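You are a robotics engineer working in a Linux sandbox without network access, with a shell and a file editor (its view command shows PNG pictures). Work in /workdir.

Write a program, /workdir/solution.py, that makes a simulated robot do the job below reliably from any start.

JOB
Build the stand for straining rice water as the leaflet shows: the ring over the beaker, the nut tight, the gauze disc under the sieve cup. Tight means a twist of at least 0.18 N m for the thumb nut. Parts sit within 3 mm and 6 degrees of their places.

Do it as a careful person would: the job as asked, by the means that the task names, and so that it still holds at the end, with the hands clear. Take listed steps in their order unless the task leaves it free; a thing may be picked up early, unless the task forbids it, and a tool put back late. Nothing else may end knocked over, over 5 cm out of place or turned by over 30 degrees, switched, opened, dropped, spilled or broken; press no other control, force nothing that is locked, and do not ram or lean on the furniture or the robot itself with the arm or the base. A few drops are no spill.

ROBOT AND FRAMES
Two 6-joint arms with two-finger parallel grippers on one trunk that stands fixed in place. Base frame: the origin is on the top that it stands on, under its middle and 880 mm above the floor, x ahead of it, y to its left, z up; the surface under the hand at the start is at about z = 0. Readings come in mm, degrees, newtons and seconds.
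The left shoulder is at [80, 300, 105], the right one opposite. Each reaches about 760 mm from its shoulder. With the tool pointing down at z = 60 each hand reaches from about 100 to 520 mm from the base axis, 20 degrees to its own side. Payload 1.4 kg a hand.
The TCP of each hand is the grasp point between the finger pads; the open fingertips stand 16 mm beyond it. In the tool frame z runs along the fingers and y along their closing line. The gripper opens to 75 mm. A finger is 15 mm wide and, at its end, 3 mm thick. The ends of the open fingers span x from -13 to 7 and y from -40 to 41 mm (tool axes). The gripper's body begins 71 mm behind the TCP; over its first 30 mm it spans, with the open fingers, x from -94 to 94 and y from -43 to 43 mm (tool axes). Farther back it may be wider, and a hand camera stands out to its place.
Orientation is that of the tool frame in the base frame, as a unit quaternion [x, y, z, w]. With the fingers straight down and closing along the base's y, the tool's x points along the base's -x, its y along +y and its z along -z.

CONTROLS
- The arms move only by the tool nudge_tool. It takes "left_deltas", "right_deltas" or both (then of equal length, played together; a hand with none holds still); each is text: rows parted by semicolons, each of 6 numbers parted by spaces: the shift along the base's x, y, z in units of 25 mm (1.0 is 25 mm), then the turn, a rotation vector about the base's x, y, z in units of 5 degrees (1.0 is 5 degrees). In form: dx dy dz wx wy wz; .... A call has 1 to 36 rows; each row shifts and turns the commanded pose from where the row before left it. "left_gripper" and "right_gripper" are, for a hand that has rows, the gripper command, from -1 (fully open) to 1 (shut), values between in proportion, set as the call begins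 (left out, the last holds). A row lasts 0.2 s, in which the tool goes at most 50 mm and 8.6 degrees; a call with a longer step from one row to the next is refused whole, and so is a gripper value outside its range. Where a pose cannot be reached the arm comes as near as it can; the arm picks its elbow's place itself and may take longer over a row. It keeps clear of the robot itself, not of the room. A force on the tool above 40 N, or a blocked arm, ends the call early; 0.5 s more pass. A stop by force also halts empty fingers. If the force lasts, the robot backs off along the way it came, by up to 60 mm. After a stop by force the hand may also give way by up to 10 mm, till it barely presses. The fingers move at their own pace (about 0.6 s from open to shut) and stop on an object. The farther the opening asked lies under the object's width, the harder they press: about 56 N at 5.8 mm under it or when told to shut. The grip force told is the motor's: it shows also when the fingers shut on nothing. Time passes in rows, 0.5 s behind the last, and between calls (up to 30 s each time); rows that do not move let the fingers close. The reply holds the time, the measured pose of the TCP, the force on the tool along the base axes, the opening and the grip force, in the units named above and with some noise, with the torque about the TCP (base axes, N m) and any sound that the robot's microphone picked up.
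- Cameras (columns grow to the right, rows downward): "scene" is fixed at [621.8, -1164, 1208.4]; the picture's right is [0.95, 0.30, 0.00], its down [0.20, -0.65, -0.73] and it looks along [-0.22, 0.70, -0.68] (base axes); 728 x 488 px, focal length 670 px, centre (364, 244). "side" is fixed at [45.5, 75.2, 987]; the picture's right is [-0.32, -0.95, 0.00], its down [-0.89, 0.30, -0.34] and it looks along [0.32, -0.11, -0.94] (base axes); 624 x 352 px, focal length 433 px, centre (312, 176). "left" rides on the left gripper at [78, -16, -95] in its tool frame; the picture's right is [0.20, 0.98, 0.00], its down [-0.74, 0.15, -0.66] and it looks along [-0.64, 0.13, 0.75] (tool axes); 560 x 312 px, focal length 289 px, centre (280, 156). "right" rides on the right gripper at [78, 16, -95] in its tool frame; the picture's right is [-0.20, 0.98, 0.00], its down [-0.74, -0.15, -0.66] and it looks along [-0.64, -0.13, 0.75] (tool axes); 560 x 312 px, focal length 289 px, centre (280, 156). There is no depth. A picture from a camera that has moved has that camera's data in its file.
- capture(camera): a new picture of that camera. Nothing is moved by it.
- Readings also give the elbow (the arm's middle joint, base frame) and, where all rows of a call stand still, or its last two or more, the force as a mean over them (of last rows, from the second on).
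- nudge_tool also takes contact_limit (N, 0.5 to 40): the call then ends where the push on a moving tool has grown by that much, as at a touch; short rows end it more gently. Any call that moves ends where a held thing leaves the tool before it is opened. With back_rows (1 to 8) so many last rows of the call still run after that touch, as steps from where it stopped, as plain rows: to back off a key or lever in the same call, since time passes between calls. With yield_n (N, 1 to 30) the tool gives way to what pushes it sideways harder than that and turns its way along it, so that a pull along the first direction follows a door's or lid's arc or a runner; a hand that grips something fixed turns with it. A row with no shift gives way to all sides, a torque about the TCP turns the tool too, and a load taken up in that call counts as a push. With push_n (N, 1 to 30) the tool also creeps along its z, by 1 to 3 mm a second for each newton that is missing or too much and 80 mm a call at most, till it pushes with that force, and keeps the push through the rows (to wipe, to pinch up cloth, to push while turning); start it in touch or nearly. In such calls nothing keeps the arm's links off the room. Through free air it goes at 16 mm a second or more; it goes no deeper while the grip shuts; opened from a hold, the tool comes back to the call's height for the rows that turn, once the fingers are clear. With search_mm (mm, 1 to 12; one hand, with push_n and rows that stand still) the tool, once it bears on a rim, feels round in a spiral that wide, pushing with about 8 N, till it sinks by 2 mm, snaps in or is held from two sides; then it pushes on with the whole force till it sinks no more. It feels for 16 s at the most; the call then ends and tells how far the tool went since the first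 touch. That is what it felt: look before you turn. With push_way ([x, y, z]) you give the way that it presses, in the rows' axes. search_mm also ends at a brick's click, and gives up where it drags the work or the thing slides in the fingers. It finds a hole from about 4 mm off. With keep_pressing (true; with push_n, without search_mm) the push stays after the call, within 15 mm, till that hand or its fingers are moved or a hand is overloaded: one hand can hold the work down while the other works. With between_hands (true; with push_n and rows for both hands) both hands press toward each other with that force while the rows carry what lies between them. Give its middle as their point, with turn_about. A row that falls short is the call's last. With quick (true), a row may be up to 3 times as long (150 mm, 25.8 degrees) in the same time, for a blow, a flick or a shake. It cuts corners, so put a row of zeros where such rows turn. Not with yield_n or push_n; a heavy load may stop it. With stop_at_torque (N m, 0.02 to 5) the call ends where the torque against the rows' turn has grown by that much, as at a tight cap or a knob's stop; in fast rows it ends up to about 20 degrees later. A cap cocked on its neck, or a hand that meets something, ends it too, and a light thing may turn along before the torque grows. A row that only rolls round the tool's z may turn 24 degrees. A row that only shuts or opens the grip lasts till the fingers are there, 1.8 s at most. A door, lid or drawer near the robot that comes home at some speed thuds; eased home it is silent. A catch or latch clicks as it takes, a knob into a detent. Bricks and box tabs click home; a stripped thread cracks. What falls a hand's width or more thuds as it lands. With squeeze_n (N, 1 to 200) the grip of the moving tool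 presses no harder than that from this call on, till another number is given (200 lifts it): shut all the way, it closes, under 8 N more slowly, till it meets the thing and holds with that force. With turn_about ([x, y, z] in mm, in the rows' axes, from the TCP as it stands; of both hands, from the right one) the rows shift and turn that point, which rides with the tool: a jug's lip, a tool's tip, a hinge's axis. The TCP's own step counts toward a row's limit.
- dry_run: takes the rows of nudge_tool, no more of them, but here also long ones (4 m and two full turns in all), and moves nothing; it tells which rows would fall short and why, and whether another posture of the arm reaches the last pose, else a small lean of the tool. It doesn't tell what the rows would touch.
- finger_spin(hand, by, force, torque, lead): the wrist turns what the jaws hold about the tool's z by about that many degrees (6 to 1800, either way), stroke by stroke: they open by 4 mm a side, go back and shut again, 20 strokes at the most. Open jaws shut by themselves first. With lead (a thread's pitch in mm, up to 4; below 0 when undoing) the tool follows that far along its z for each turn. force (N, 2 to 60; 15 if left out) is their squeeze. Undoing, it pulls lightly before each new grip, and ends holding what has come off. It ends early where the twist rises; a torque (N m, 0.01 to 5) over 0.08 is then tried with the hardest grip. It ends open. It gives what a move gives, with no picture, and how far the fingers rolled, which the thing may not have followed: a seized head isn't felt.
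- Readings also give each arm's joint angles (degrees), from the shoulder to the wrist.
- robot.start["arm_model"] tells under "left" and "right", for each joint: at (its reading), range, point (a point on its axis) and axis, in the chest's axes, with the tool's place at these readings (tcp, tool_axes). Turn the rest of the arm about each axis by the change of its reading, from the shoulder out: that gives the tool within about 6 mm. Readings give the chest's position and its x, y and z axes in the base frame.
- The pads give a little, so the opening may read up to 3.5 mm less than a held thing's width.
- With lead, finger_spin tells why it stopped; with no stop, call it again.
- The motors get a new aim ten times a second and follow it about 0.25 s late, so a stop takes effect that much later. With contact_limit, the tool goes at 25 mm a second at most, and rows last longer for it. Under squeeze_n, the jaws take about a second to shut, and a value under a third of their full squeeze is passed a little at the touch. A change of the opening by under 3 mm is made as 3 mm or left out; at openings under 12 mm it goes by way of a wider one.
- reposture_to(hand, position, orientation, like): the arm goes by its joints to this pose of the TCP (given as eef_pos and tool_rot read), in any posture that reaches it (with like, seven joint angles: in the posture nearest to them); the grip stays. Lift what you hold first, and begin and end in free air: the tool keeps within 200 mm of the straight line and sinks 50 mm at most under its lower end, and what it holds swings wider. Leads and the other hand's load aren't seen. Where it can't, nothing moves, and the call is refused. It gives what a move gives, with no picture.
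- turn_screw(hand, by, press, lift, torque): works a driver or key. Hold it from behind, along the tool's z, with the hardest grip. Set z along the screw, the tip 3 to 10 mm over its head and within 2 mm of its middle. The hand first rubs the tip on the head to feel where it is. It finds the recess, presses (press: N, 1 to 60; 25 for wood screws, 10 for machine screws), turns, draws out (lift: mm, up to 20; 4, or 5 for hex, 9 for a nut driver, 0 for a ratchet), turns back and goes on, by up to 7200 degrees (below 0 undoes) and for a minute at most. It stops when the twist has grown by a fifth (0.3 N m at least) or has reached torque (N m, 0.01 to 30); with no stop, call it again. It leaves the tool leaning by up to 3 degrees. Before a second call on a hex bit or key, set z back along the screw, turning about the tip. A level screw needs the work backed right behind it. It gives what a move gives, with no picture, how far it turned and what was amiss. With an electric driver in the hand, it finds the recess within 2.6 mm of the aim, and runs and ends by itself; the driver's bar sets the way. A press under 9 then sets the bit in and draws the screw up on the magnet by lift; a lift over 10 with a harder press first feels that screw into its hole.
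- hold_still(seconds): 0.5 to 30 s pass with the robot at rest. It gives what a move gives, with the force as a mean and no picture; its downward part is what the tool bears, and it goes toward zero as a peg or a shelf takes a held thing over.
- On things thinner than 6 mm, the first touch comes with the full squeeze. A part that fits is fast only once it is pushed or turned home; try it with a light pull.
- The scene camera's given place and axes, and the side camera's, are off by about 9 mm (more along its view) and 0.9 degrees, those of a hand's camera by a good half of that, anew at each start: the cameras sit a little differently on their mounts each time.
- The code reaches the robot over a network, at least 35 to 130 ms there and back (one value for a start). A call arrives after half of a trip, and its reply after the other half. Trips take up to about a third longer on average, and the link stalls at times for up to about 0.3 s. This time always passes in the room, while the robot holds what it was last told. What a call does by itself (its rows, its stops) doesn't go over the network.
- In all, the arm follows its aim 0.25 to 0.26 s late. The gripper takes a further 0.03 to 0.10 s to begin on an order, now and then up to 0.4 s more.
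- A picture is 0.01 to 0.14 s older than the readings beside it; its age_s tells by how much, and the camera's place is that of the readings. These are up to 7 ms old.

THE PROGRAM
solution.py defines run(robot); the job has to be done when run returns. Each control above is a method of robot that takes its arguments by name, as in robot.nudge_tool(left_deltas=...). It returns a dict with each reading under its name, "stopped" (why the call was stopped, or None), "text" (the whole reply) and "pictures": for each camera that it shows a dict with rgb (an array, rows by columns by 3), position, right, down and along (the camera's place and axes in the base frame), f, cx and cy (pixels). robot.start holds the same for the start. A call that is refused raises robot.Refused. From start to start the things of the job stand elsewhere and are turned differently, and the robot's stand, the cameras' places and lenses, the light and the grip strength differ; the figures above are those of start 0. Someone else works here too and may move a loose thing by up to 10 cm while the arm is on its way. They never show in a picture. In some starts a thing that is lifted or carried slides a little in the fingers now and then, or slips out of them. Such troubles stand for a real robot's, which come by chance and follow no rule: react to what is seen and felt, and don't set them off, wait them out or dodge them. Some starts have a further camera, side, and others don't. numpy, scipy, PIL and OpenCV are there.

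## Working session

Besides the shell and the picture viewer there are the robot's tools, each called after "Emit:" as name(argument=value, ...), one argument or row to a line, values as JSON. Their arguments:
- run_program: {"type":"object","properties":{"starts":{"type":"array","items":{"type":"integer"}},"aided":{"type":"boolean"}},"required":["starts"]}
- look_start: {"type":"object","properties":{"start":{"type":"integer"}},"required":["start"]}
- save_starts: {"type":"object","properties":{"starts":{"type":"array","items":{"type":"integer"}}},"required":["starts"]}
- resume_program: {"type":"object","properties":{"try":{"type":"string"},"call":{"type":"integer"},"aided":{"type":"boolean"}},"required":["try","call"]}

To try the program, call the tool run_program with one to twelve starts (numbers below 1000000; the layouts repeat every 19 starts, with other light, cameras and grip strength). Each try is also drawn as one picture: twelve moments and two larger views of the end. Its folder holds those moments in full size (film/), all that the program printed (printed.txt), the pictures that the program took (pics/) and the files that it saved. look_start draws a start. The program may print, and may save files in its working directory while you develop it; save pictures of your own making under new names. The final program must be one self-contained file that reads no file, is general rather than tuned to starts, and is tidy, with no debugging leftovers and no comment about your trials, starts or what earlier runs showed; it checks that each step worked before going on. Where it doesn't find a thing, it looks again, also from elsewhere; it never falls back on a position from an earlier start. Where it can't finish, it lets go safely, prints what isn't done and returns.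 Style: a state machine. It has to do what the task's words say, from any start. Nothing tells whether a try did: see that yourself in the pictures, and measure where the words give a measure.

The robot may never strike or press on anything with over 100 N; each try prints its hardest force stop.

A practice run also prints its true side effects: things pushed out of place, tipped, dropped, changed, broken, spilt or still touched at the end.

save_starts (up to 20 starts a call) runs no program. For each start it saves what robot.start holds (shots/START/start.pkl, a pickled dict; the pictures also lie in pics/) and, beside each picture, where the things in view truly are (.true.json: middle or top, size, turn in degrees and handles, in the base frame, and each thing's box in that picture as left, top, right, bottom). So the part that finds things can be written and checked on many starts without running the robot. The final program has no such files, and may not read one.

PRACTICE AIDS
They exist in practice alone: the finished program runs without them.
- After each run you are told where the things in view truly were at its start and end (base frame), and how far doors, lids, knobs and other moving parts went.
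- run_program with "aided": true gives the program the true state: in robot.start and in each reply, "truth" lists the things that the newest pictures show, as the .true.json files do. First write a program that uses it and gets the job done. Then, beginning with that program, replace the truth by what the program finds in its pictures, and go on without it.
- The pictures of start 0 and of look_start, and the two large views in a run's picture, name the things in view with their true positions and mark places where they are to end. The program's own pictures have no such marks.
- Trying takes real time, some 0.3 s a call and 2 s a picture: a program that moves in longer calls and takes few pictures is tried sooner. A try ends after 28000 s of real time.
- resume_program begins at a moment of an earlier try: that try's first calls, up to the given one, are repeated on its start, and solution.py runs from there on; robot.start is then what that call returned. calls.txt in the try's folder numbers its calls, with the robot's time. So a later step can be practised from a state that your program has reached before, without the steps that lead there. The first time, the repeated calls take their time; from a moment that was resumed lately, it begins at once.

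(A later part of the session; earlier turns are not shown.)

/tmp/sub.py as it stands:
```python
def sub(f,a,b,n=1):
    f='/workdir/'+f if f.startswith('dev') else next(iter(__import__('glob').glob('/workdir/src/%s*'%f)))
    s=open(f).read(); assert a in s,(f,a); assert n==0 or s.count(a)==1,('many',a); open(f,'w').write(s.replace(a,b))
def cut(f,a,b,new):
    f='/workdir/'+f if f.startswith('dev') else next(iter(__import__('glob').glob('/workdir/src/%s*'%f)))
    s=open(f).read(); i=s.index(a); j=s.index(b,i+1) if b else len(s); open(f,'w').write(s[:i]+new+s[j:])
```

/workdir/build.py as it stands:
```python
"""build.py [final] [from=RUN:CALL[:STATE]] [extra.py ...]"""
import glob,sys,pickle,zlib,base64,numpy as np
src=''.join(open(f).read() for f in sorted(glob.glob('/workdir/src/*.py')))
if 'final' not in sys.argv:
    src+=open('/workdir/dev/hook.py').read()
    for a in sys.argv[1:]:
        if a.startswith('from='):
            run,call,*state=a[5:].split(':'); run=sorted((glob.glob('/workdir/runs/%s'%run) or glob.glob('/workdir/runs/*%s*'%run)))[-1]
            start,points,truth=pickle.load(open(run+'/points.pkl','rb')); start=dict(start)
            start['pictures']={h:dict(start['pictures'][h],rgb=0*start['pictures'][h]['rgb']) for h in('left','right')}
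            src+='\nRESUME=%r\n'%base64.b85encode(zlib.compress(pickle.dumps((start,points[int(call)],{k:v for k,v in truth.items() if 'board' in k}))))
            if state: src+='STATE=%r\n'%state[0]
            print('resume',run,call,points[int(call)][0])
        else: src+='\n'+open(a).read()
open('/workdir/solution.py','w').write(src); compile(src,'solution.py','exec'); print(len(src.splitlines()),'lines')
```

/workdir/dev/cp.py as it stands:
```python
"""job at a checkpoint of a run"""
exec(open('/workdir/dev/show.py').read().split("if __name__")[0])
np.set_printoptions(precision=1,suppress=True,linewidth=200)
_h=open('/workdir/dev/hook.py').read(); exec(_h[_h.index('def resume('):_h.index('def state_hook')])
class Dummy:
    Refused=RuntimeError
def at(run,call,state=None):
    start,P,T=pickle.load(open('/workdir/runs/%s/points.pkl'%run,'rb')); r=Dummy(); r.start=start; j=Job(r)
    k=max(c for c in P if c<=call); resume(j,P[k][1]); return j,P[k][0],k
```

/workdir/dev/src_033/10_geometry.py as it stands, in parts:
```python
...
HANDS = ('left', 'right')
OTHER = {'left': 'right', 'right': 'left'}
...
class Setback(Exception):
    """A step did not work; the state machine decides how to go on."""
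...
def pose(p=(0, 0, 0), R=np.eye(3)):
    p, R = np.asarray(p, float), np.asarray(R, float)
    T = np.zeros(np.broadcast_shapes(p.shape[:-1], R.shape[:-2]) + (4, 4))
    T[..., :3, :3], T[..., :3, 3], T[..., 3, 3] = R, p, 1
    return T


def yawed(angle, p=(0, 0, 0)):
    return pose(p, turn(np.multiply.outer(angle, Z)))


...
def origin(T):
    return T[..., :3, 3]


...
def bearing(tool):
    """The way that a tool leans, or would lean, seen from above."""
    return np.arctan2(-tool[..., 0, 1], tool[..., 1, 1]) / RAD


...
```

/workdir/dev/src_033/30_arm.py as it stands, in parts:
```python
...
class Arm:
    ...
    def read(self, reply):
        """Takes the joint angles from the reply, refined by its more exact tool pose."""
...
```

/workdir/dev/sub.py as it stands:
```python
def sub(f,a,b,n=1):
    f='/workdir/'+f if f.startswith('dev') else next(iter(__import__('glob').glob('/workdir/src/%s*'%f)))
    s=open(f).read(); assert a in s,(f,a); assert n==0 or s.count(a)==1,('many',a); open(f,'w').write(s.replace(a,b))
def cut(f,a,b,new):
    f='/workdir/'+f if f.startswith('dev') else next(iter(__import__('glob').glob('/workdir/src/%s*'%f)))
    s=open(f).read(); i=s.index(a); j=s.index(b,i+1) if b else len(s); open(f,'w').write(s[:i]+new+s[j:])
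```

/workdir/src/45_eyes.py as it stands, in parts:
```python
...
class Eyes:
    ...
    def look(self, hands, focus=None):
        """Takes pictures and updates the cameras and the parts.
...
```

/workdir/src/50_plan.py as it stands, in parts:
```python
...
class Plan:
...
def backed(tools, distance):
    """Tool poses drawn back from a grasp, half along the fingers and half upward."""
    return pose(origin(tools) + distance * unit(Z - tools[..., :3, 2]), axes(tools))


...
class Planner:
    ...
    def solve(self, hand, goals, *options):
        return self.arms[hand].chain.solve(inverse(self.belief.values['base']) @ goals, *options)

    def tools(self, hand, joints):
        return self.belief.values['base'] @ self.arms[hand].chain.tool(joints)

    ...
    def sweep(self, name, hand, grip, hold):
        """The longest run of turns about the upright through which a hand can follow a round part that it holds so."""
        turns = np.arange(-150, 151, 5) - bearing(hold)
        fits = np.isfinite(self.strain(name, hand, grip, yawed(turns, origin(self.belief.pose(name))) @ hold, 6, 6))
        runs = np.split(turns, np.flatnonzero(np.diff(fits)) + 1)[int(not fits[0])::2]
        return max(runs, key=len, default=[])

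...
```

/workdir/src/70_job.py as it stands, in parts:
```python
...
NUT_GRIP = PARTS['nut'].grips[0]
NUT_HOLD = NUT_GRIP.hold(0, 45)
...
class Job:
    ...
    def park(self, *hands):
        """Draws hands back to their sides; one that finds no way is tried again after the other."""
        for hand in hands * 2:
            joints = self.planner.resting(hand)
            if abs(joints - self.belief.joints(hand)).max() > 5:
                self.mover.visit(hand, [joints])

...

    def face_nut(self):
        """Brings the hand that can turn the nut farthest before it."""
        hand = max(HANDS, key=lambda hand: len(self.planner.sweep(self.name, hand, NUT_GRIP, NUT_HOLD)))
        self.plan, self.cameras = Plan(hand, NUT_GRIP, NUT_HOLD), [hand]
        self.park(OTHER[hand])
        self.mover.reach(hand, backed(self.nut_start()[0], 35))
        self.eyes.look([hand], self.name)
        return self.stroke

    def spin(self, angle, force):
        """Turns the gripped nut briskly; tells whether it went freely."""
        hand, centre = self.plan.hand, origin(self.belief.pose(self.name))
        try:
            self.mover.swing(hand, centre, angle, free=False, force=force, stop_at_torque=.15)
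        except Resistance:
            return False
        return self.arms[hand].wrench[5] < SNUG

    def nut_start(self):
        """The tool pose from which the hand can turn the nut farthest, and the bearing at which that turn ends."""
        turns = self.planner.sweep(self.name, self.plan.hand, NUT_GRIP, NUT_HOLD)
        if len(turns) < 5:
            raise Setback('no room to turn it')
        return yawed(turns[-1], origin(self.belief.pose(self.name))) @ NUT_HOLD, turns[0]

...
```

Emit:
run_program(
  starts=[68,76,77,78,79,80,81,82,83,84],
  aided=true,
)

```text
start 68: the program ran to its end; ended at 605 s after 287 calls; force stops 0; side effects: none; picture: runs/034_start68/film.png
truly, at the start (base frame, mm): square post middle [503.0, 135.0, 91.0], turned -90.0 degrees; measuring beaker middle [255.0, 236.0, 55.0], turned -63.0 degrees; ring arm middle [285.0, 95.0, 30.0], turned -90.0 degrees; filter cone middle [490.0, 250.0, 60.0], turned -90.0 degrees; gauze disc middle [354.0, 257.0, 21.0], turned 150.0 degrees; sieve cup middle [415.0, -57.0, 29.0], turned 0.0 degrees; sieve lid middle [283.0, -46.0, 28.0], turned 101.0 degrees; thumb nut middle [493.0, 86.0, 20.0], turned 21.0 degrees; saucepan middle [353.0, -221.0, 42.0], turned -175.0 degrees; kitchen scale middle [290.0, 415.0, 9.0], turned -88.0 degrees; steel bowl middle [325.0, -465.0, 26.0], turned -90.0 degrees; stand foot middle [405.0, 95.0, 40.0], turned -90.0 degrees; strainer parts board middle [385.0, 95.0, 35.0], turned -90.0 degrees; kitchen scale tare button middle [206.0, 357.0, 19.0], slid to -0.0 (shut 0.0, open 2.0); steel tumbler middle [485.0, -535.0, 48.0], turned -90.0 degrees; funnel middle [615.0, -450.0, 41.0], turned -50.0 degrees
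truly, at the end (base frame, mm): square post middle [405.0, 141.0, 105.0], turned -91.0 degrees; measuring beaker middle [405.0, 66.0, 69.0], turned -63.0 degrees; ring arm middle [405.0, 91.0, 162.0], turned -91.0 degrees; filter cone middle [490.0, 250.0, 60.0], turned -90.0 degrees; gauze disc middle [354.0, 257.0, 21.0], turned 149.0 degrees; sieve cup middle [415.0, -57.0, 29.0], turned 0.0 degrees; sieve lid middle [283.0, -46.0, 28.0], turned 101.0 degrees; thumb nut middle [405.0, 140.0, 187.0], turned 7.0 degrees; kitchen scale tare button middle [206.0, 357.0, 19.0], slid to -0.0 (shut 0.0, open 2.0); kitchen scale middle [290.0, 415.0, 9.0], turned -88.0 degrees; steel bowl middle [325.0, -465.0, 26.0], turned -90.0 degrees; saucepan middle [353.0, -221.0, 42.0], turned -175.0 degrees; strainer middle [303.0, -622.0, 20.0], turned -170.0 degrees; plastic jar middle [455.0, 588.0, 309.0], turned -90.0 degrees; steel tumbler middle [485.0, -535.0, 48.0], turned -90.0 degrees; stand foot middle [405.0, 95.0, 40.0], turned -90.0 degrees
truly, parts that move: kitchen scale tare button slides from 0 (shut) to 2 (open) mm: -0 at the start, -0 to -0 on the way, -0 at the end
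ring: stopped in row 12 (left hand): the held thing left the tool; the commanded pose is now the measured one
nut: out of the left arm's reach
nut: out of the left arm's reach
nut: out of the left arm's reach
nut: out of the left arm's reach
nut: out of the left arm's reach
nut: out of the left arm's reach
nut: out of the left arm's reach
nut: out of the left arm's reach
Not done: nut, cone, disc, cup, lid
calls 288 pictures 70 cpu 159

start 76: the program ran to its end; ended at 465 s after 253 calls; force stops 0; side effects: none; picture: runs/034_start76/film.png
truly, at the start (base frame, mm): square post middle [503.0, 35.0, 91.0], turned -90.0 degrees; measuring beaker middle [257.0, 137.0, 55.0], turned 13.0 degrees; ring arm middle [285.0, -5.0, 30.0], turned -90.0 degrees; filter cone middle [490.0, 150.0, 60.0], turned -90.0 degrees; gauze disc middle [382.0, 150.0, 21.0], turned -90.0 degrees; sieve cup middle [415.0, -157.0, 29.0], turned 0.0 degrees; sieve lid middle [229.0, -149.0, 27.0], turned 77.0 degrees; thumb nut middle [526.0, -133.0, 20.0], turned 75.0 degrees; saucepan middle [353.0, -321.0, 42.0], turned -175.0 degrees; kitchen scale middle [290.0, 315.0, 9.0], turned -88.0 degrees; kitchen scale tare button middle [206.0, 257.0, 19.0], slid to -0.0 (shut 0.0, open 2.0); plastic jar middle [455.0, 488.0, 309.0], turned -90.0 degrees; steel bowl middle [325.0, -565.0, 26.0], turned -90.0 degrees; stand foot middle [405.0, -5.0, 40.0], turned -90.0 degrees; strainer parts board middle [385.0, -5.0, 35.0], turned -90.0 degrees; jar lid middle [455.0, 488.0, 372.0], turned -90.0 degrees
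truly, at the end (base frame, mm): square post middle [405.0, 40.0, 105.0], turned -90.0 degrees; measuring beaker middle [405.0, -33.0, 69.0], turned 14.0 degrees; ring arm middle [405.0, -10.0, 162.0], turned -90.0 degrees; filter cone middle [490.0, 150.0, 60.0], turned -90.0 degrees; gauze disc middle [382.0, 150.0, 21.0], turned -90.0 degrees; sieve cup middle [415.0, -157.0, 29.0], turned 0.0 degrees; sieve lid middle [229.0, -149.0, 26.0], turned 77.0 degrees; thumb nut middle [405.0, 39.0, 187.0], turned 39.0 degrees; kitchen scale tare button middle [206.0, 257.0, 19.0], slid to -0.0 (shut 0.0, open 2.0); kitchen scale middle [290.0, 315.0, 9.0], turned -88.0 degrees; saucepan middle [353.0, -321.0, 42.0], turned -175.0 degrees; steel bowl middle [325.0, -565.0, 26.0], turned -90.0 degrees; plastic jar middle [455.0, 488.0, 309.0], turned -90.0 degrees; jar lid middle [455.0, 488.0, 372.0], turned -90.0 degrees; stand foot middle [405.0, -5.0, 40.0], turned -90.0 degrees; strainer parts board middle [385.0, -5.0, 35.0], turned -90.0 degrees
truly, parts that move: kitchen scale tare button slides from 0 (shut) to 2 (open) mm: -0 at the start, -0 to -0 on the way, -0 at the end
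nut: out of the left arm's reach
nut: out of the left arm's reach
nut: out of the left arm's reach
nut: out of the left arm's reach
nut: out of the left arm's reach
nut: out of the left arm's reach
nut: out of the left arm's reach
nut: out of the left arm's reach
Not done: nut, cone, disc, cup, lid
calls 254 pictures 62 cpu 113

start 77: the program ran to its end; ended at 659 s after 345 calls; force stops 0; side effects: none; picture: runs/034_start77/film.png
truly, at the start (base frame, mm): square post middle [503.0, 35.0, 91.0], turned -90.0 degrees; measuring beaker middle [260.0, 171.0, 55.0], turned 144.0 degrees; ring arm middle [285.0, -5.0, 30.0], turned -90.0 degrees; filter cone middle [490.0, 150.0, 60.0], turned -90.0 degrees; gauze disc middle [360.0, 173.0, 21.0], turned -50.0 degrees; sieve cup middle [415.0, -157.0, 29.0], turned 0.0 degrees; sieve lid middle [255.0, -144.0, 28.0], turned 18.0 degrees; thumb nut middle [527.0, -127.0, 20.0], turned 135.0 degrees; saucepan middle [353.0, -321.0, 42.0], turned -175.0 degrees; kitchen scale middle [290.0, 315.0, 9.0], turned -88.0 degrees; kitchen scale tare button middle [206.0, 257.0, 19.0], slid to -0.0 (shut 0.0, open 2.0); plastic jar middle [455.0, 488.0, 309.0], turned -90.0 degrees; steel bowl middle [325.0, -565.0, 26.0], turned -90.0 degrees; stand foot middle [405.0, -5.0, 40.0], turned -90.0 degrees; strainer parts board middle [385.0, -5.0, 35.0], turned -90.0 degrees; funnel middle [615.0, -550.0, 41.0], turned -50.0 degrees
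truly, at the end (base frame, mm): square post middle [405.0, 41.0, 105.0], turned -90.0 degrees; measuring beaker middle [406.0, -33.0, 69.0], turned 168.0 degrees; ring arm middle [405.0, -9.0, 162.0], turned -90.0 degrees; filter cone middle [490.0, 150.0, 60.0], turned -90.0 degrees; gauze disc middle [360.0, 173.0, 21.0], turned -50.0 degrees; sieve cup middle [415.0, -157.0, 29.0], turned 0.0 degrees; sieve lid middle [255.0, -144.0, 28.0], turned 18.0 degrees; thumb nut middle [405.0, 41.0, 187.0], turned 86.0 degrees; kitchen scale tare button middle [206.0, 257.0, 19.0], slid to -0.0 (shut 0.0, open 2.0); kitchen scale middle [290.0, 315.0, 9.0], turned -88.0 degrees; saucepan middle [353.0, -321.0, 42.0], turned -175.0 degrees; steel bowl middle [325.0, -565.0, 26.0], turned -90.0 degrees; plastic jar middle [455.0, 488.0, 309.0], turned -90.0 degrees; strainer middle [303.0, -722.0, 20.0], turned -170.0 degrees; stand foot middle [405.0, -5.0, 40.0], turned -90.0 degrees; strainer parts board middle [385.0, -5.0, 35.0], turned -90.0 degrees
truly, parts that move: kitchen scale tare button slides from 0 (shut) to 2 (open) mm: -0 at the start, -0 to -0 on the way, -0 at the end
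beaker: slid in the fingers
beaker: does not go in
nut: no way to grip and place it
nut: out of the left arm's reach
nut: out of the left arm's reach
nut: out of the left arm's reach
nut: out of the left arm's reach
nut: out of the left arm's reach
nut: out of the left arm's reach
nut: out of the left arm's reach
Not done: nut, cone, disc, cup, lid
calls 346 pictures 84 cpu 179

start 78: the program ran to its end; ended at 431 s after 237 calls; force stops 0; side effects: none; picture: runs/034_start78/film.png
truly, at the start (base frame, mm): square post middle [453.0, -15.0, 91.0], turned -90.0 degrees; measuring beaker middle [242.0, 79.0, 55.0], turned 61.0 degrees; ring arm middle [235.0, -55.0, 30.0], turned -90.0 degrees; filter cone middle [440.0, 100.0, 60.0], turned -90.0 degrees; gauze disc middle [332.0, 100.0, 21.0], turned -90.0 degrees; sieve cup middle [365.0, -207.0, 29.0], turned 0.0 degrees; sieve lid middle [212.0, -202.0, 28.0], turned 7.0 degrees; thumb nut middle [480.0, -155.0, 20.0], turned 62.0 degrees; saucepan middle [303.0, -371.0, 42.0], turned -175.0 degrees; kitchen scale middle [240.0, 265.0, 9.0], turned -88.0 degrees; kitchen scale tare button middle [156.0, 207.0, 19.0], slid to -0.0 (shut 0.0, open 2.0); stand foot middle [355.0, -55.0, 40.0], turned -90.0 degrees; strainer parts board middle [335.0, -55.0, 35.0], turned -90.0 degrees; plastic jar middle [405.0, 438.0, 309.0], turned -90.0 degrees; strainer leaflet middle [616.0, -80.0, 133.0], turned -91.0 degrees; jar lid middle [405.0, 438.0, 372.0], turned -90.0 degrees
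truly, at the end (base frame, mm): square post middle [355.0, -9.0, 105.0], turned -90.0 degrees; measuring beaker middle [354.0, -83.0, 69.0], turned 62.0 degrees; ring arm middle [355.0, -59.0, 162.0], turned -90.0 degrees; filter cone middle [440.0, 100.0, 60.0], turned -90.0 degrees; gauze disc middle [332.0, 100.0, 21.0], turned -90.0 degrees; sieve cup middle [365.0, -207.0, 29.0], turned 0.0 degrees; sieve lid middle [212.0, -202.0, 28.0], turned 7.0 degrees; thumb nut middle [355.0, -10.0, 187.0], turned 36.0 degrees; kitchen scale middle [240.0, 265.0, 9.0], turned -88.0 degrees; kitchen scale tare button middle [156.0, 207.0, 19.0], slid to -0.0 (shut 0.0, open 2.0); saucepan middle [303.0, -371.0, 42.0], turned -175.0 degrees; plastic jar middle [405.0, 438.0, 309.0], turned -90.0 degrees; steel bowl middle [275.0, -615.0, 26.0], turned -90.0 degrees; jar lid middle [405.0, 438.0, 372.0], turned -90.0 degrees; stand foot middle [355.0, -55.0, 40.0], turned -90.0 degrees; strainer parts board middle [335.0, -55.0, 35.0], turned -90.0 degrees
truly, parts that move: kitchen scale tare button slides from 0 (shut) to 2 (open) mm: -0 at the start, -0 to -0 on the way, -0 at the end
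nut: out of the right arm's reach
nut: out of the right arm's reach
nut: out of the right arm's reach
nut: out of the right arm's reach
nut: out of the right arm's reach
nut: out of the right arm's reach
nut: out of the right arm's reach
nut: out of the right arm's reach
Not done: nut, cone, disc, cup, lid
calls 238 pictures 58 cpu 97

start 79: the program ran to its end; ended at 393 s after 218 calls; force stops 0; side effects: none; picture: runs/034_start79/film.png
truly, at the start (base frame, mm): square post middle [503.0, 35.0, 91.0], turned -90.0 degrees; measuring beaker middle [262.0, 125.0, 55.0], turned 94.0 degrees; ring arm middle [285.0, -5.0, 30.0], turned -90.0 degrees; filter cone middle [490.0, 150.0, 60.0], turned -90.0 degrees; gauze disc middle [373.0, 131.0, 21.0], turned -153.0 degrees; sieve cup middle [415.0, -157.0, 29.0], turned 0.0 degrees; sieve lid middle [222.0, -155.0, 24.0], turned 170.0 degrees; thumb nut middle [378.0, 204.0, 20.0], turned 176.0 degrees; saucepan middle [353.0, -321.0, 42.0], turned -175.0 degrees; kitchen scale middle [290.0, 315.0, 9.0], turned -88.0 degrees; kitchen scale tare button middle [206.0, 257.0, 19.0], slid to -0.0 (shut 0.0, open 2.0); plastic jar middle [455.0, 488.0, 309.0], turned -90.0 degrees; steel bowl middle [325.0, -565.0, 26.0], turned -90.0 degrees; stand foot middle [405.0, -5.0, 40.0], turned -90.0 degrees; strainer parts board middle [385.0, -5.0, 35.0], turned -90.0 degrees; jar lid middle [455.0, 488.0, 372.0], turned -90.0 degrees
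truly, at the end (base frame, mm): square post middle [405.0, 40.0, 105.0], turned -90.0 degrees; measuring beaker middle [404.0, -33.0, 69.0], turned 110.0 degrees; ring arm middle [405.0, -10.0, 162.0], turned -90.0 degrees; filter cone middle [490.0, 150.0, 60.0], turned -90.0 degrees; gauze disc middle [373.0, 131.0, 21.0], turned -153.0 degrees; sieve cup middle [415.0, -157.0, 29.0], turned 0.0 degrees; sieve lid middle [221.0, -155.0, 24.0], turned 170.0 degrees; thumb nut middle [405.0, 40.0, 187.0], turned 155.0 degrees; kitchen scale tare button middle [206.0, 257.0, 19.0], slid to -0.0 (shut 0.0, open 2.0); kitchen scale middle [290.0, 315.0, 9.0], turned -88.0 degrees; saucepan middle [353.0, -321.0, 42.0], turned -175.0 degrees; steel bowl middle [325.0, -565.0, 26.0], turned -90.0 degrees; plastic jar middle [455.0, 488.0, 309.0], turned -90.0 degrees; jar lid middle [455.0, 488.0, 372.0], turned -90.0 degrees; top drawer unit drawer middle [152.0, -525.0, -125.0], slid to 0.0 (shut 0.0, open 475.0); stand foot middle [405.0, -5.0, 40.0], turned -90.0 degrees
truly, parts that move: kitchen scale tare button slides from 0 (shut) to 2 (open) mm: -0 at the start, -0 to -0 on the way, -0 at the end; top drawer unit drawer slides from 0 (shut) to 475 (open) mm: 0 at the start, 0 to 0 on the way, 0 at the end
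beaker: slid in the fingers
nut: out of the left arm's reach
nut: out of the left arm's reach
nut: out of the left arm's reach
nut: out of the left arm's reach
nut: out of the left arm's reach
nut: out of the left arm's reach
nut: out of the left arm's reach
nut: out of the left arm's reach
Not done: nut, cone, disc, cup, lid
calls 219 pictures 55 cpu 96

start 80: the program ran to its end; ended at 696 s after 329 calls; force stops 0; side effects: none; picture: runs/034_start80/film.png
truly, at the start (base frame, mm): square post middle [503.0, 35.0, 91.0], turned -90.0 degrees; measuring beaker middle [155.0, 100.0, 27.0], turned 101.0 degrees; ring arm middle [285.0, -5.0, 30.0], turned -90.0 degrees; filter cone middle [490.0, 150.0, 60.0], turned -90.0 degrees; gauze disc middle [382.0, 150.0, 21.0], turned -90.0 degrees; sieve cup middle [415.0, -157.0, 29.0], turned 0.0 degrees; sieve lid middle [269.0, -151.0, 28.0], turned -54.0 degrees; thumb nut middle [533.0, -104.0, 20.0], turned -168.0 degrees; saucepan middle [353.0, -321.0, 42.0], turned -175.0 degrees; kitchen scale middle [290.0, 315.0, 9.0], turned -88.0 degrees; kitchen scale tare button middle [206.0, 257.0, 19.0], slid to -0.0 (shut 0.0, open 2.0); plastic jar middle [455.0, 488.0, 309.0], turned -90.0 degrees; steel bowl middle [325.0, -565.0, 26.0], turned -90.0 degrees; stand foot middle [405.0, -5.0, 40.0], turned -90.0 degrees; strainer parts board middle [385.0, -5.0, 35.0], turned -90.0 degrees; funnel middle [615.0, -550.0, 41.0], turned -50.0 degrees
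truly, at the end (base frame, mm): square post middle [405.0, 40.0, 105.0], turned -90.0 degrees; measuring beaker middle [405.0, -33.0, 69.0], turned -27.0 degrees; ring arm middle [405.0, -10.0, 162.0], turned -90.0 degrees; filter cone middle [490.0, 150.0, 60.0], turned -90.0 degrees; gauze disc middle [382.0, 150.0, 21.0], turned -90.0 degrees; sieve cup middle [415.0, -157.0, 29.0], turned 0.0 degrees; sieve lid middle [269.0, -151.0, 28.0], turned -54.0 degrees; thumb nut middle [405.0, 39.0, 187.0], turned 149.0 degrees; kitchen scale tare button middle [206.0, 257.0, 19.0], slid to -0.0 (shut 0.0, open 2.0); kitchen scale middle [290.0, 315.0, 9.0], turned -88.0 degrees; saucepan middle [353.0, -321.0, 42.0], turned -175.0 degrees; steel bowl middle [325.0, -565.0, 26.0], turned -90.0 degrees; plastic jar middle [455.0, 488.0, 309.0], turned -90.0 degrees; stand foot middle [405.0, -5.0, 40.0], turned -90.0 degrees; strainer parts board middle [385.0, -5.0, 35.0], turned -90.0 degrees; strainer middle [303.0, -722.0, 20.0], turned -170.0 degrees
truly, parts that move: kitchen scale tare button slides from 0 (shut) to 2 (open) mm: -0 at the start, -0 to -0 on the way, -0 at the end
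beaker: not where it was thought to be
beaker: the left arm fell short
nut: out of the left arm's reach
nut: out of the left arm's reach
nut: out of the left arm's reach
nut: out of the left arm's reach
nut: out of the left arm's reach
nut: out of the left arm's reach
nut: out of the left arm's reach
nut: out of the left arm's reach
Not done: nut, cone, disc, cup, lid
calls 330 pictures 71 cpu 204

start 81: the program ran to its end; ended at 465 s after 239 calls; force stops 0; side effects: none; picture: runs/034_start81/film.png
truly, at the start (base frame, mm): square post middle [503.0, 85.0, 91.0], turned -90.0 degrees; measuring beaker middle [239.0, 193.0, 55.0], turned 38.0 degrees; ring arm middle [285.0, 45.0, 30.0], turned -90.0 degrees; filter cone middle [490.0, 200.0, 60.0], turned -90.0 degrees; gauze disc middle [374.0, 239.0, 21.0], turned 93.0 degrees; sieve cup middle [415.0, -107.0, 29.0], turned 0.0 degrees; sieve lid middle [248.0, -104.0, 28.0], turned -90.0 degrees; thumb nut middle [525.0, -44.0, 20.0], turned -62.0 degrees; saucepan middle [353.0, -271.0, 42.0], turned -175.0 degrees; kitchen scale middle [290.0, 365.0, 9.0], turned -88.0 degrees; kitchen scale tare button middle [206.0, 307.0, 19.0], slid to -0.0 (shut 0.0, open 2.0); steel bowl middle [325.0, -515.0, 26.0], turned -90.0 degrees; stand foot middle [405.0, 45.0, 40.0], turned -90.0 degrees; strainer parts board middle [385.0, 45.0, 35.0], turned -90.0 degrees; funnel middle [615.0, -500.0, 41.0], turned -50.0 degrees; plastic jar middle [455.0, 538.0, 309.0], turned -90.0 degrees
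truly, at the end (base frame, mm): square post middle [405.0, 90.0, 105.0], turned -90.0 degrees; measuring beaker middle [404.0, 17.0, 69.0], turned 40.0 degrees; ring arm middle [405.0, 40.0, 162.0], turned -90.0 degrees; filter cone middle [490.0, 200.0, 60.0], turned -90.0 degrees; gauze disc middle [374.0, 239.0, 21.0], turned 93.0 degrees; sieve cup middle [415.0, -107.0, 29.0], turned 0.0 degrees; sieve lid middle [248.0, -104.0, 28.0], turned -90.0 degrees; thumb nut middle [405.0, 90.0, 187.0], turned -97.0 degrees; kitchen scale tare button middle [206.0, 307.0, 19.0], slid to -0.0 (shut 0.0, open 2.0); kitchen scale middle [290.0, 365.0, 9.0], turned -88.0 degrees; steel bowl middle [325.0, -515.0, 26.0], turned -90.0 degrees; saucepan middle [353.0, -271.0, 42.0], turned -175.0 degrees; plastic jar middle [455.0, 538.0, 309.0], turned -90.0 degrees; top drawer unit drawer middle [152.0, -475.0, -125.0], slid to 0.0 (shut 0.0, open 475.0); jar lid middle [455.0, 538.0, 372.0], turned -90.0 degrees; strainer middle [303.0, -672.0, 20.0], turned -170.0 degrees
truly, parts that move: kitchen scale tare button slides from 0 (shut) to 2 (open) mm: -0 at the start, -0 to -0 on the way, -0 at the end; top drawer unit drawer slides from 0 (shut) to 475 (open) mm: 0 at the start, 0 to 0 on the way, 0 at the end
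nut: out of the left arm's reach
nut: out of the left arm's reach
nut: out of the left arm's reach
nut: out of the left arm's reach
nut: out of the left arm's reach
nut: out of the left arm's reach
nut: out of the left arm's reach
nut: out of the left arm's reach
Not done: nut, cone, disc, cup, lid
calls 240 pictures 58 cpu 120

start 82: the program ran to its end; ended at 457 s after 245 calls; force stops 0; side effects: none; picture: runs/034_start82/film.png
truly, at the start (base frame, mm): square post middle [503.0, 35.0, 91.0], turned -90.0 degrees; measuring beaker middle [260.0, 138.0, 55.0], turned 158.0 degrees; ring arm middle [285.0, -5.0, 30.0], turned -90.0 degrees; filter cone middle [490.0, 150.0, 60.0], turned -90.0 degrees; gauze disc middle [386.0, 133.0, 21.0], turned -54.0 degrees; sieve cup middle [415.0, -157.0, 29.0], turned 0.0 degrees; sieve lid middle [285.0, -157.0, 28.0], turned -90.0 degrees; thumb nut middle [524.0, -59.0, 20.0], turned -45.0 degrees; saucepan middle [353.0, -321.0, 42.0], turned -175.0 degrees; kitchen scale middle [290.0, 315.0, 9.0], turned -88.0 degrees; kitchen scale tare button middle [206.0, 257.0, 19.0], slid to -0.0 (shut 0.0, open 2.0); plastic jar middle [455.0, 488.0, 309.0], turned -90.0 degrees; steel bowl middle [325.0, -565.0, 26.0], turned -90.0 degrees; stand foot middle [405.0, -5.0, 40.0], turned -90.0 degrees; strainer parts board middle [385.0, -5.0, 35.0], turned -90.0 degrees; strainer leaflet middle [664.0, 85.0, 133.0], turned -92.0 degrees
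truly, at the end (base frame, mm): square post middle [405.0, 41.0, 105.0], turned -91.0 degrees; measuring beaker middle [405.0, -34.0, 69.0], turned 161.0 degrees; ring arm middle [405.0, -9.0, 162.0], turned -91.0 degrees; filter cone middle [490.0, 150.0, 60.0], turned -90.0 degrees; gauze disc middle [386.0, 133.0, 21.0], turned -54.0 degrees; sieve cup middle [415.0, -157.0, 29.0], turned 0.0 degrees; sieve lid middle [285.0, -157.0, 28.0], turned -90.0 degrees; thumb nut middle [405.0, 40.0, 187.0], turned -98.0 degrees; kitchen scale tare button middle [206.0, 257.0, 19.0], slid to -0.0 (shut 0.0, open 2.0); kitchen scale middle [290.0, 315.0, 9.0], turned -88.0 degrees; saucepan middle [353.0, -321.0, 42.0], turned -175.0 degrees; steel bowl middle [325.0, -565.0, 26.0], turned -90.0 degrees; plastic jar middle [455.0, 488.0, 309.0], turned -90.0 degrees; jar lid middle [455.0, 488.0, 372.0], turned -90.0 degrees; stand foot middle [405.0, -5.0, 40.0], turned -90.0 degrees; strainer parts board middle [385.0, -5.0, 35.0], turned -90.0 degrees
truly, parts that move: kitchen scale tare button slides from 0 (shut) to 2 (open) mm: -0 at the start, -0 to -0 on the way, -0 at the end
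nut: out of the left arm's reach
nut: out of the left arm's reach
nut: out of the left arm's reach
nut: out of the left arm's reach
nut: out of the left arm's reach
nut: out of the left arm's reach
nut: out of the left arm's reach
nut: out of the left arm's reach
Not done: nut, cone, disc, cup, lid
calls 246 pictures 59 cpu 128

start 83: the program ran to its end; ended at 351 s after 198 calls; force stops 0; side effects: none; picture: runs/034_start83/film.png
truly, at the start (base frame, mm): square post middle [453.0, -15.0, 91.0], turned -90.0 degrees; measuring beaker middle [195.0, 102.0, 55.0], turned 70.0 degrees; ring arm middle [235.0, -55.0, 30.0], turned -90.0 degrees; filter cone middle [440.0, 100.0, 60.0], turned -90.0 degrees; gauze disc middle [328.0, 135.0, 21.0], turned 88.0 degrees; sieve cup middle [365.0, -207.0, 29.0], turned 0.0 degrees; sieve lid middle [235.0, -207.0, 28.0], turned -90.0 degrees; thumb nut middle [460.0, -187.0, 20.0], turned 90.0 degrees; saucepan middle [303.0, -371.0, 42.0], turned -175.0 degrees; kitchen scale middle [240.0, 265.0, 9.0], turned -88.0 degrees; kitchen scale tare button middle [156.0, 207.0, 19.0], slid to -0.0 (shut 0.0, open 2.0); stand foot middle [355.0, -55.0, 40.0], turned -90.0 degrees; strainer parts board middle [335.0, -55.0, 35.0], turned -90.0 degrees; strainer leaflet middle [631.0, 49.0, 133.0], turned -88.0 degrees; funnel middle [565.0, -600.0, 41.0], turned -50.0 degrees; steel bowl middle [275.0, -615.0, 26.0], turned -90.0 degrees
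truly, at the end (base frame, mm): square post middle [355.0, -9.0, 105.0], turned -90.0 degrees; measuring beaker middle [354.0, -84.0, 69.0], turned 70.0 degrees; ring arm middle [355.0, -59.0, 162.0], turned -90.0 degrees; filter cone middle [440.0, 100.0, 60.0], turned -90.0 degrees; gauze disc middle [328.0, 135.0, 21.0], turned 88.0 degrees; sieve cup middle [365.0, -207.0, 29.0], turned 0.0 degrees; sieve lid middle [235.0, -207.0, 28.0], turned -90.0 degrees; thumb nut middle [355.0, -10.0, 187.0], turned 72.0 degrees; kitchen scale middle [240.0, 265.0, 9.0], turned -88.0 degrees; kitchen scale tare button middle [156.0, 207.0, 19.0], slid to -0.0 (shut 0.0, open 2.0); saucepan middle [303.0, -371.0, 42.0], turned -175.0 degrees; steel bowl middle [275.0, -615.0, 26.0], turned -90.0 degrees; stand foot middle [355.0, -55.0, 40.0], turned -90.0 degrees; strainer parts board middle [335.0, -55.0, 35.0], turned -90.0 degrees; top drawer unit drawer middle [102.0, -575.0, -125.0], slid to 0.0 (shut 0.0, open 475.0); steel tumbler middle [435.0, -685.0, 48.0], turned -90.0 degrees
truly, parts that move: kitchen scale tare button slides from 0 (shut) to 2 (open) mm: -0 at the start, -0 to -0 on the way, -0 at the end; top drawer unit drawer slides from 0 (shut) to 475 (open) mm: 0 at the start, 0 to 0 on the way, 0 at the end
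nut: out of the right arm's reach
nut: out of the right arm's reach
nut: out of the right arm's reach
nut: out of the right arm's reach
nut: out of the right arm's reach
nut: out of the right arm's reach
nut: out of the right arm's reach
nut: out of the right arm's reach
Not done: nut, cone, disc, cup, lid
calls 199 pictures 52 cpu 93

start 84: the program ran to its end; ended at 482 s after 260 calls; force stops 0; side effects: none; picture: runs/034_start84/film.png
truly, at the start (base frame, mm): square post middle [503.0, 35.0, 91.0], turned -90.0 degrees; measuring beaker middle [279.0, 115.0, 55.0], turned -96.0 degrees; ring arm middle [285.0, -5.0, 30.0], turned -90.0 degrees; filter cone middle [490.0, 150.0, 60.0], turned -90.0 degrees; gauze disc middle [382.0, 150.0, 21.0], turned -90.0 degrees; sieve cup middle [415.0, -157.0, 29.0], turned 0.0 degrees; sieve lid middle [224.0, -153.0, 25.0], turned 39.0 degrees; thumb nut middle [532.0, -87.0, 20.0], turned 70.0 degrees; saucepan middle [353.0, -321.0, 42.0], turned -175.0 degrees; kitchen scale middle [290.0, 315.0, 9.0], turned -88.0 degrees; kitchen scale tare button middle [206.0, 257.0, 19.0], slid to -0.0 (shut 0.0, open 2.0); plastic jar middle [455.0, 488.0, 309.0], turned -90.0 degrees; steel bowl middle [325.0, -565.0, 26.0], turned -90.0 degrees; stand foot middle [405.0, -5.0, 40.0], turned -90.0 degrees; strainer parts board middle [385.0, -5.0, 35.0], turned -90.0 degrees; jar lid middle [455.0, 488.0, 372.0], turned -90.0 degrees
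truly, at the end (base frame, mm): square post middle [405.0, 40.0, 105.0], turned -90.0 degrees; measuring beaker middle [404.0, -33.0, 69.0], turned -96.0 degrees; ring arm middle [405.0, -10.0, 162.0], turned -90.0 degrees; filter cone middle [490.0, 150.0, 60.0], turned -90.0 degrees; gauze disc middle [382.0, 150.0, 21.0], turned -90.0 degrees; sieve cup middle [415.0, -157.0, 29.0], turned 0.0 degrees; sieve lid middle [224.0, -153.0, 25.0], turned 39.0 degrees; thumb nut middle [405.0, 39.0, 187.0], turned 23.0 degrees; kitchen scale tare button middle [206.0, 257.0, 19.0], slid to -0.0 (shut 0.0, open 2.0); kitchen scale middle [290.0, 315.0, 9.0], turned -88.0 degrees; saucepan middle [353.0, -321.0, 42.0], turned -175.0 degrees; steel bowl middle [325.0, -565.0, 26.0], turned -90.0 degrees; plastic jar middle [455.0, 488.0, 309.0], turned -90.0 degrees; jar lid middle [455.0, 488.0, 372.0], turned -90.0 degrees; stand foot middle [405.0, -5.0, 40.0], turned -90.0 degrees; strainer parts board middle [385.0, -5.0, 35.0], turned -90.0 degrees
truly, parts that move: kitchen scale tare button slides from 0 (shut) to 2 (open) mm: -0 at the start, -0 to -0 on the way, -0 at the end
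nut: out of the left arm's reach
nut: out of the left arm's reach
nut: out of the left arm's reach
nut: out of the left arm's reach
nut: out of the left arm's reach
nut: out of the left arm's reach
nut: out of the left arm's reach
nut: out of the left arm's reach
Not done: nut, cone, disc, cup, lid
calls 261 pictures 62 cpu 125
```

```bash
cd /workdir; export OMP_NUM_THREADS=1 OPENBLAS_NUM_THREADS=1; python3 - <<'E'
exec(open('/workdir/dev/sub.py').read())
cut('70','    def face_nut(self):','    def spin(self','''    def face_nut(self):
        """Brings the hand that can turn the nut farthest before it."""
        name, planner = self.name, self.planner
        sweeps = {hand: planner.sweep(name, hand, NUT_GRIP, NUT_HOLD) for hand in HANDS}
        hand = max(HANDS, key=lambda hand: len(sweeps[hand]))
        self.plan, self.cameras = Plan(hand, NUT_GRIP, NUT_HOLD), [hand]
        self.park(OTHER[hand])
        start, end = self.nut_start()
        midway = yawed((bearing(start) + end) / 2, origin(self.belief.pose(name))) @ NUT_HOLD
        postures, margins = planner.solve(hand, backed(midway, np.c_[[35, 25, 15, 6]]))
        if not self.mover.visit(hand, postures[margins > 3]):
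            raise Setback('no way to it')
        self.eyes.look([hand], name)
        return self.stroke

''')
sub('70','''        name, planner = self.name, self.planner
        sweeps = {hand: planner.sweep(name, hand, NUT_GRIP, NUT_HOLD) for hand in HANDS}
        hand = max(HANDS, key=lambda hand: len(sweeps[hand]))
''','''        name, planner = self.name, self.planner
        hand = max(HANDS, key=lambda hand: len(planner.sweep(name, hand, NUT_GRIP, NUT_HOLD)))
''')
E
python3 build.py; cat > dev/tface.py <<'E'
exec(open('/workdir/dev/cp.py').read())
for d in sorted(glob.glob('/workdir/runs/034_*')):
    run=os.path.basename(d); P=pickle.load(open(d+'/points.pkl','rb'))[1]; k=min(k for k in P if P[k][0] in('face_nut','report','choose') and k>=min(int(l.split()[0]) for l in open(d+'/log.txt') if '== face_nut' in l))
    j,s,k=at(run,k); j.park=lambda *h:None; j.eyes.look=lambda *a:None
    def visit(h,p): print(run,k,s,h,len(p),p[0].round(),j.planner.solve(h,j.planner.tools(h,p[0]))[1].round()); return True
    j.mover.visit=visit; j.face_nut()
E
python3 dev/tface.py; grep -h '== face_nut' runs/034_start8[14]/log.txt | awk '{print $1}' | uniq
```

```text
2576 lines
034_start68 287 report left 4 [ 23. -10.  99.  47.  90.  -0.] 33.0
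034_start76 253 report left 4 [36.  3. 86. 46. 89. -1.] 42.0
034_start77 343 face_nut left 4 [36.  5. 84. 46. 89. -0.] 42.0
034_start78 237 report right 4 [44. -2. 91. 46. 89. -0.] 41.0
034_start79 218 report left 4 [37.  1. 88. 46. 90. -0.] 42.0
034_start80 329 report left 4 [36. -1. 90. 46. 90.  0.] 42.0
034_start81 239 report left 4 [31. -2. 92. 45. 90.  1.] 40.0
034_start82 243 face_nut left 4 [37.  2. 87. 46. 89. -1.] 42.0
034_start83 198 report right 4 [44. -4. 93. 46. 90.  0.] 39.0
034_start84 260 report left 4 [37.  0. 89. 46. 90.  1.] 42.0
237
258
```

```bash
cd /workdir; ./S 034 | grep -v '^#' | cut -c1-330 | sed 's/; [0-9]* RECOVER; [0-9]* RECOVER; [0-9]* RECOVER.*//' | sed -n '1p;3p;5p;6p'; a=$(grep "== carry \['beaker" runs/034_start77/log.txt | head -1 | awk '{print $1}'); b=$(grep "DONE beaker" runs/034_start77/log.txt | head -1 | awk '{print $1}'); ./L 034_start77 $((a-2)) $b 185 | grep 'look\|recover\|dip\|plan' | sed 's/|.*//'
```

```text
   6 SEEK; 60 post[0.1 0 0.3 0]; 104 beaker[0.8 0.5 0.4 0]; 125 STOPPED stopped in row 12 (left hand): the held thing left the tool; the commanded pose is now the measured one; 126 RECOVER; 130 SEEK; 167 SET_DOWN; 230 ring[1.3 0.1 2.1 0.7]
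   58 post[0.5 0.3 0.2 1]; 86 RECOVER; 126 RECOVER; 157 beaker[0.8 0.6 0 0]; 216 ring[0.3 0.4 1.4 1.2]; 220 RECOVER; 220 SEEK; 257 SET_DOWN
   51 post[0 0.2 0.2 0.1]; 77 RECOVER; 107 beaker[0.9 0.3 0.2 0]; 166 ring[0.4 0.1 1.3 0.5]
   4 SEEK; 58 post[0.2 0 0.2 0.1]; 73 RECOVER; 73 SEEK; 104 RECOVER; 121 SET_DOWN; 177 beaker[0.6 0.6 0.3 0]; 234 ring[0.2 0 1.5 0.4]; 260 SET_DOWN
 80 look r beaker True misfit [-145.7 204.7 15 0.5 0 1.4] slip [-0.6 -0.4 -0.7 0.1 -0.2 -0.2] TRUE [-126 176 83] t0 y143.0 err [0.3 0.3 0.5] t0 
 80 plan right pitch 35 bearing 61 > 60 
 86 look lr beaker True misfit [4.6 9.1 35.3 8.7 -4.7 0.9] slip [-9.6 0.2 5.2 -1 -9.9 -1.1] TRUE [23 -22 88] t10 y139.0 err [-1.8 -3.3 15.1] t10 
 86 == recover ['beaker'] t=182.2
 87 look r beaker True misfit [4.4 8.9 35.8 9 -5.1 1] slip [-9.8 0.2 4.6 -0.8 -10.5 -1.3] TRUE [23 -23 87] t10 y139.0 err [-2.3 -2.8 16.6] t10 
 87 plan right pitch 24 bearing 59 > 73 
 95 look lr beaker True misfit [2.1 2.3 32 0 -0.1 0.8] slip [0 0 0.2 -0.1 0.1 -0.6] TRUE [23 -25 84] t0 y153.0 err [-1 -0.7 16.5] t0 
109 look lr beaker True misfit [0.4 0.2 17 -0.3 -0.3 1.6] slip [0 0 0.3 -0.1 0.2 -0.3] TRUE [21 -27 69] t1 y154.0 err [-0.8 -0.5 16.5] t0 
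112 dip/press ((12.96225906216582), 3) [0.9 0.1 16.3 -0.3 -0.3 1.6]
114 dip/press (3, 2) [0.6 1 16.8 -0.2 -0.4 1.7]
116 dip/press (3,) [0.7 0.9 16.9 -0.2 -0.4 1.7]
118 look lr beaker True misfit [0.6 0.8 16.8 -0.2 -0.4 1.8] slip [0 0 0.4 -0.2 0.3 -0.4] TRUE [21 -27 69] t1 y154.0 err [-0.7 -0.1 16.3] t0 
120 dip/press (4.5, 0.8999999999999999) [0.4 1.2 16.6 -0.1 -0.4 1.8]
122 look lr beaker True misfit [0.4 1 16.7 -0.1 -0.3 1.7] slip [0 0 0.4 -0.2 0.3 -0.3] TRUE [21 -27 69] t1 y154.0 err [-0.8 0.1 16.2] t0 
124 dip/press (4.5, 1.5) [0.3 0.8 16.7 -0.1 -0.3 1.7]
126 look lr beaker True misfit [0.3 0.8 16.7 -0.1 -0.3 1.7] slip [0 0 0.5 -0.2 0.3 -0.3] TRUE [21 -27 69] t1 y154.0 err [-0.9 -0.1 16.2] t0 
126 == recover ['beaker'] t=247.5
128 look r beaker True misfit [1.3 1.9 33 0.1 -0.6 1.8] slip [0 0.1 0 -0.2 0.1 -0.3] TRUE [22 -25 85] t1 y154.0 err [-1.1 -1.2 16.5] t1 
128 plan right pitch 24 bearing 75 > 88 
136 look lr beaker True misfit [1 1.1 32.1 -0.5 -0.1 -0.2] slip [0.2 -0.1 0.3 0 0.5 0.1] TRUE [21 -26 84] t1 y167.0 err [0 -0.5 16.6] t1 
142 look lr beaker True misfit [0.7 -0.2 16.6 0.5 0.3 1.2] slip [0.4 -0.1 0.2 -0.1 0.8 0.1] TRUE [21 -28 69] t0 y168.0 err [0 -0.6 16] t1 
145 dip/press ((12.551802425757224), 3) [0.8 0.2 15.8 0.6 0.5 1.2]
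147 dip/press (3, 2) [0.6 1.3 16.4 0.8 0.3 1.3]
149 dip/press (3,) [0.6 1.3 16.4 0.8 0.3 1.3]
151 look lr beaker True misfit [0.9 -0.1 0.8 -0.1 0.1 -0.4] slip [7.8 -0.2 14 0.8 1.6 1.4] TRUE [21 -28 69] t0 y168.0 err [-0.1 -0.1 0.3] t0 
157 look lr beaker True at [20.8 -28 26.6 0 0 29.4] TRUE [21 -28 69] t0 y168.0 err [-0.2 0 0.1] t0 
```

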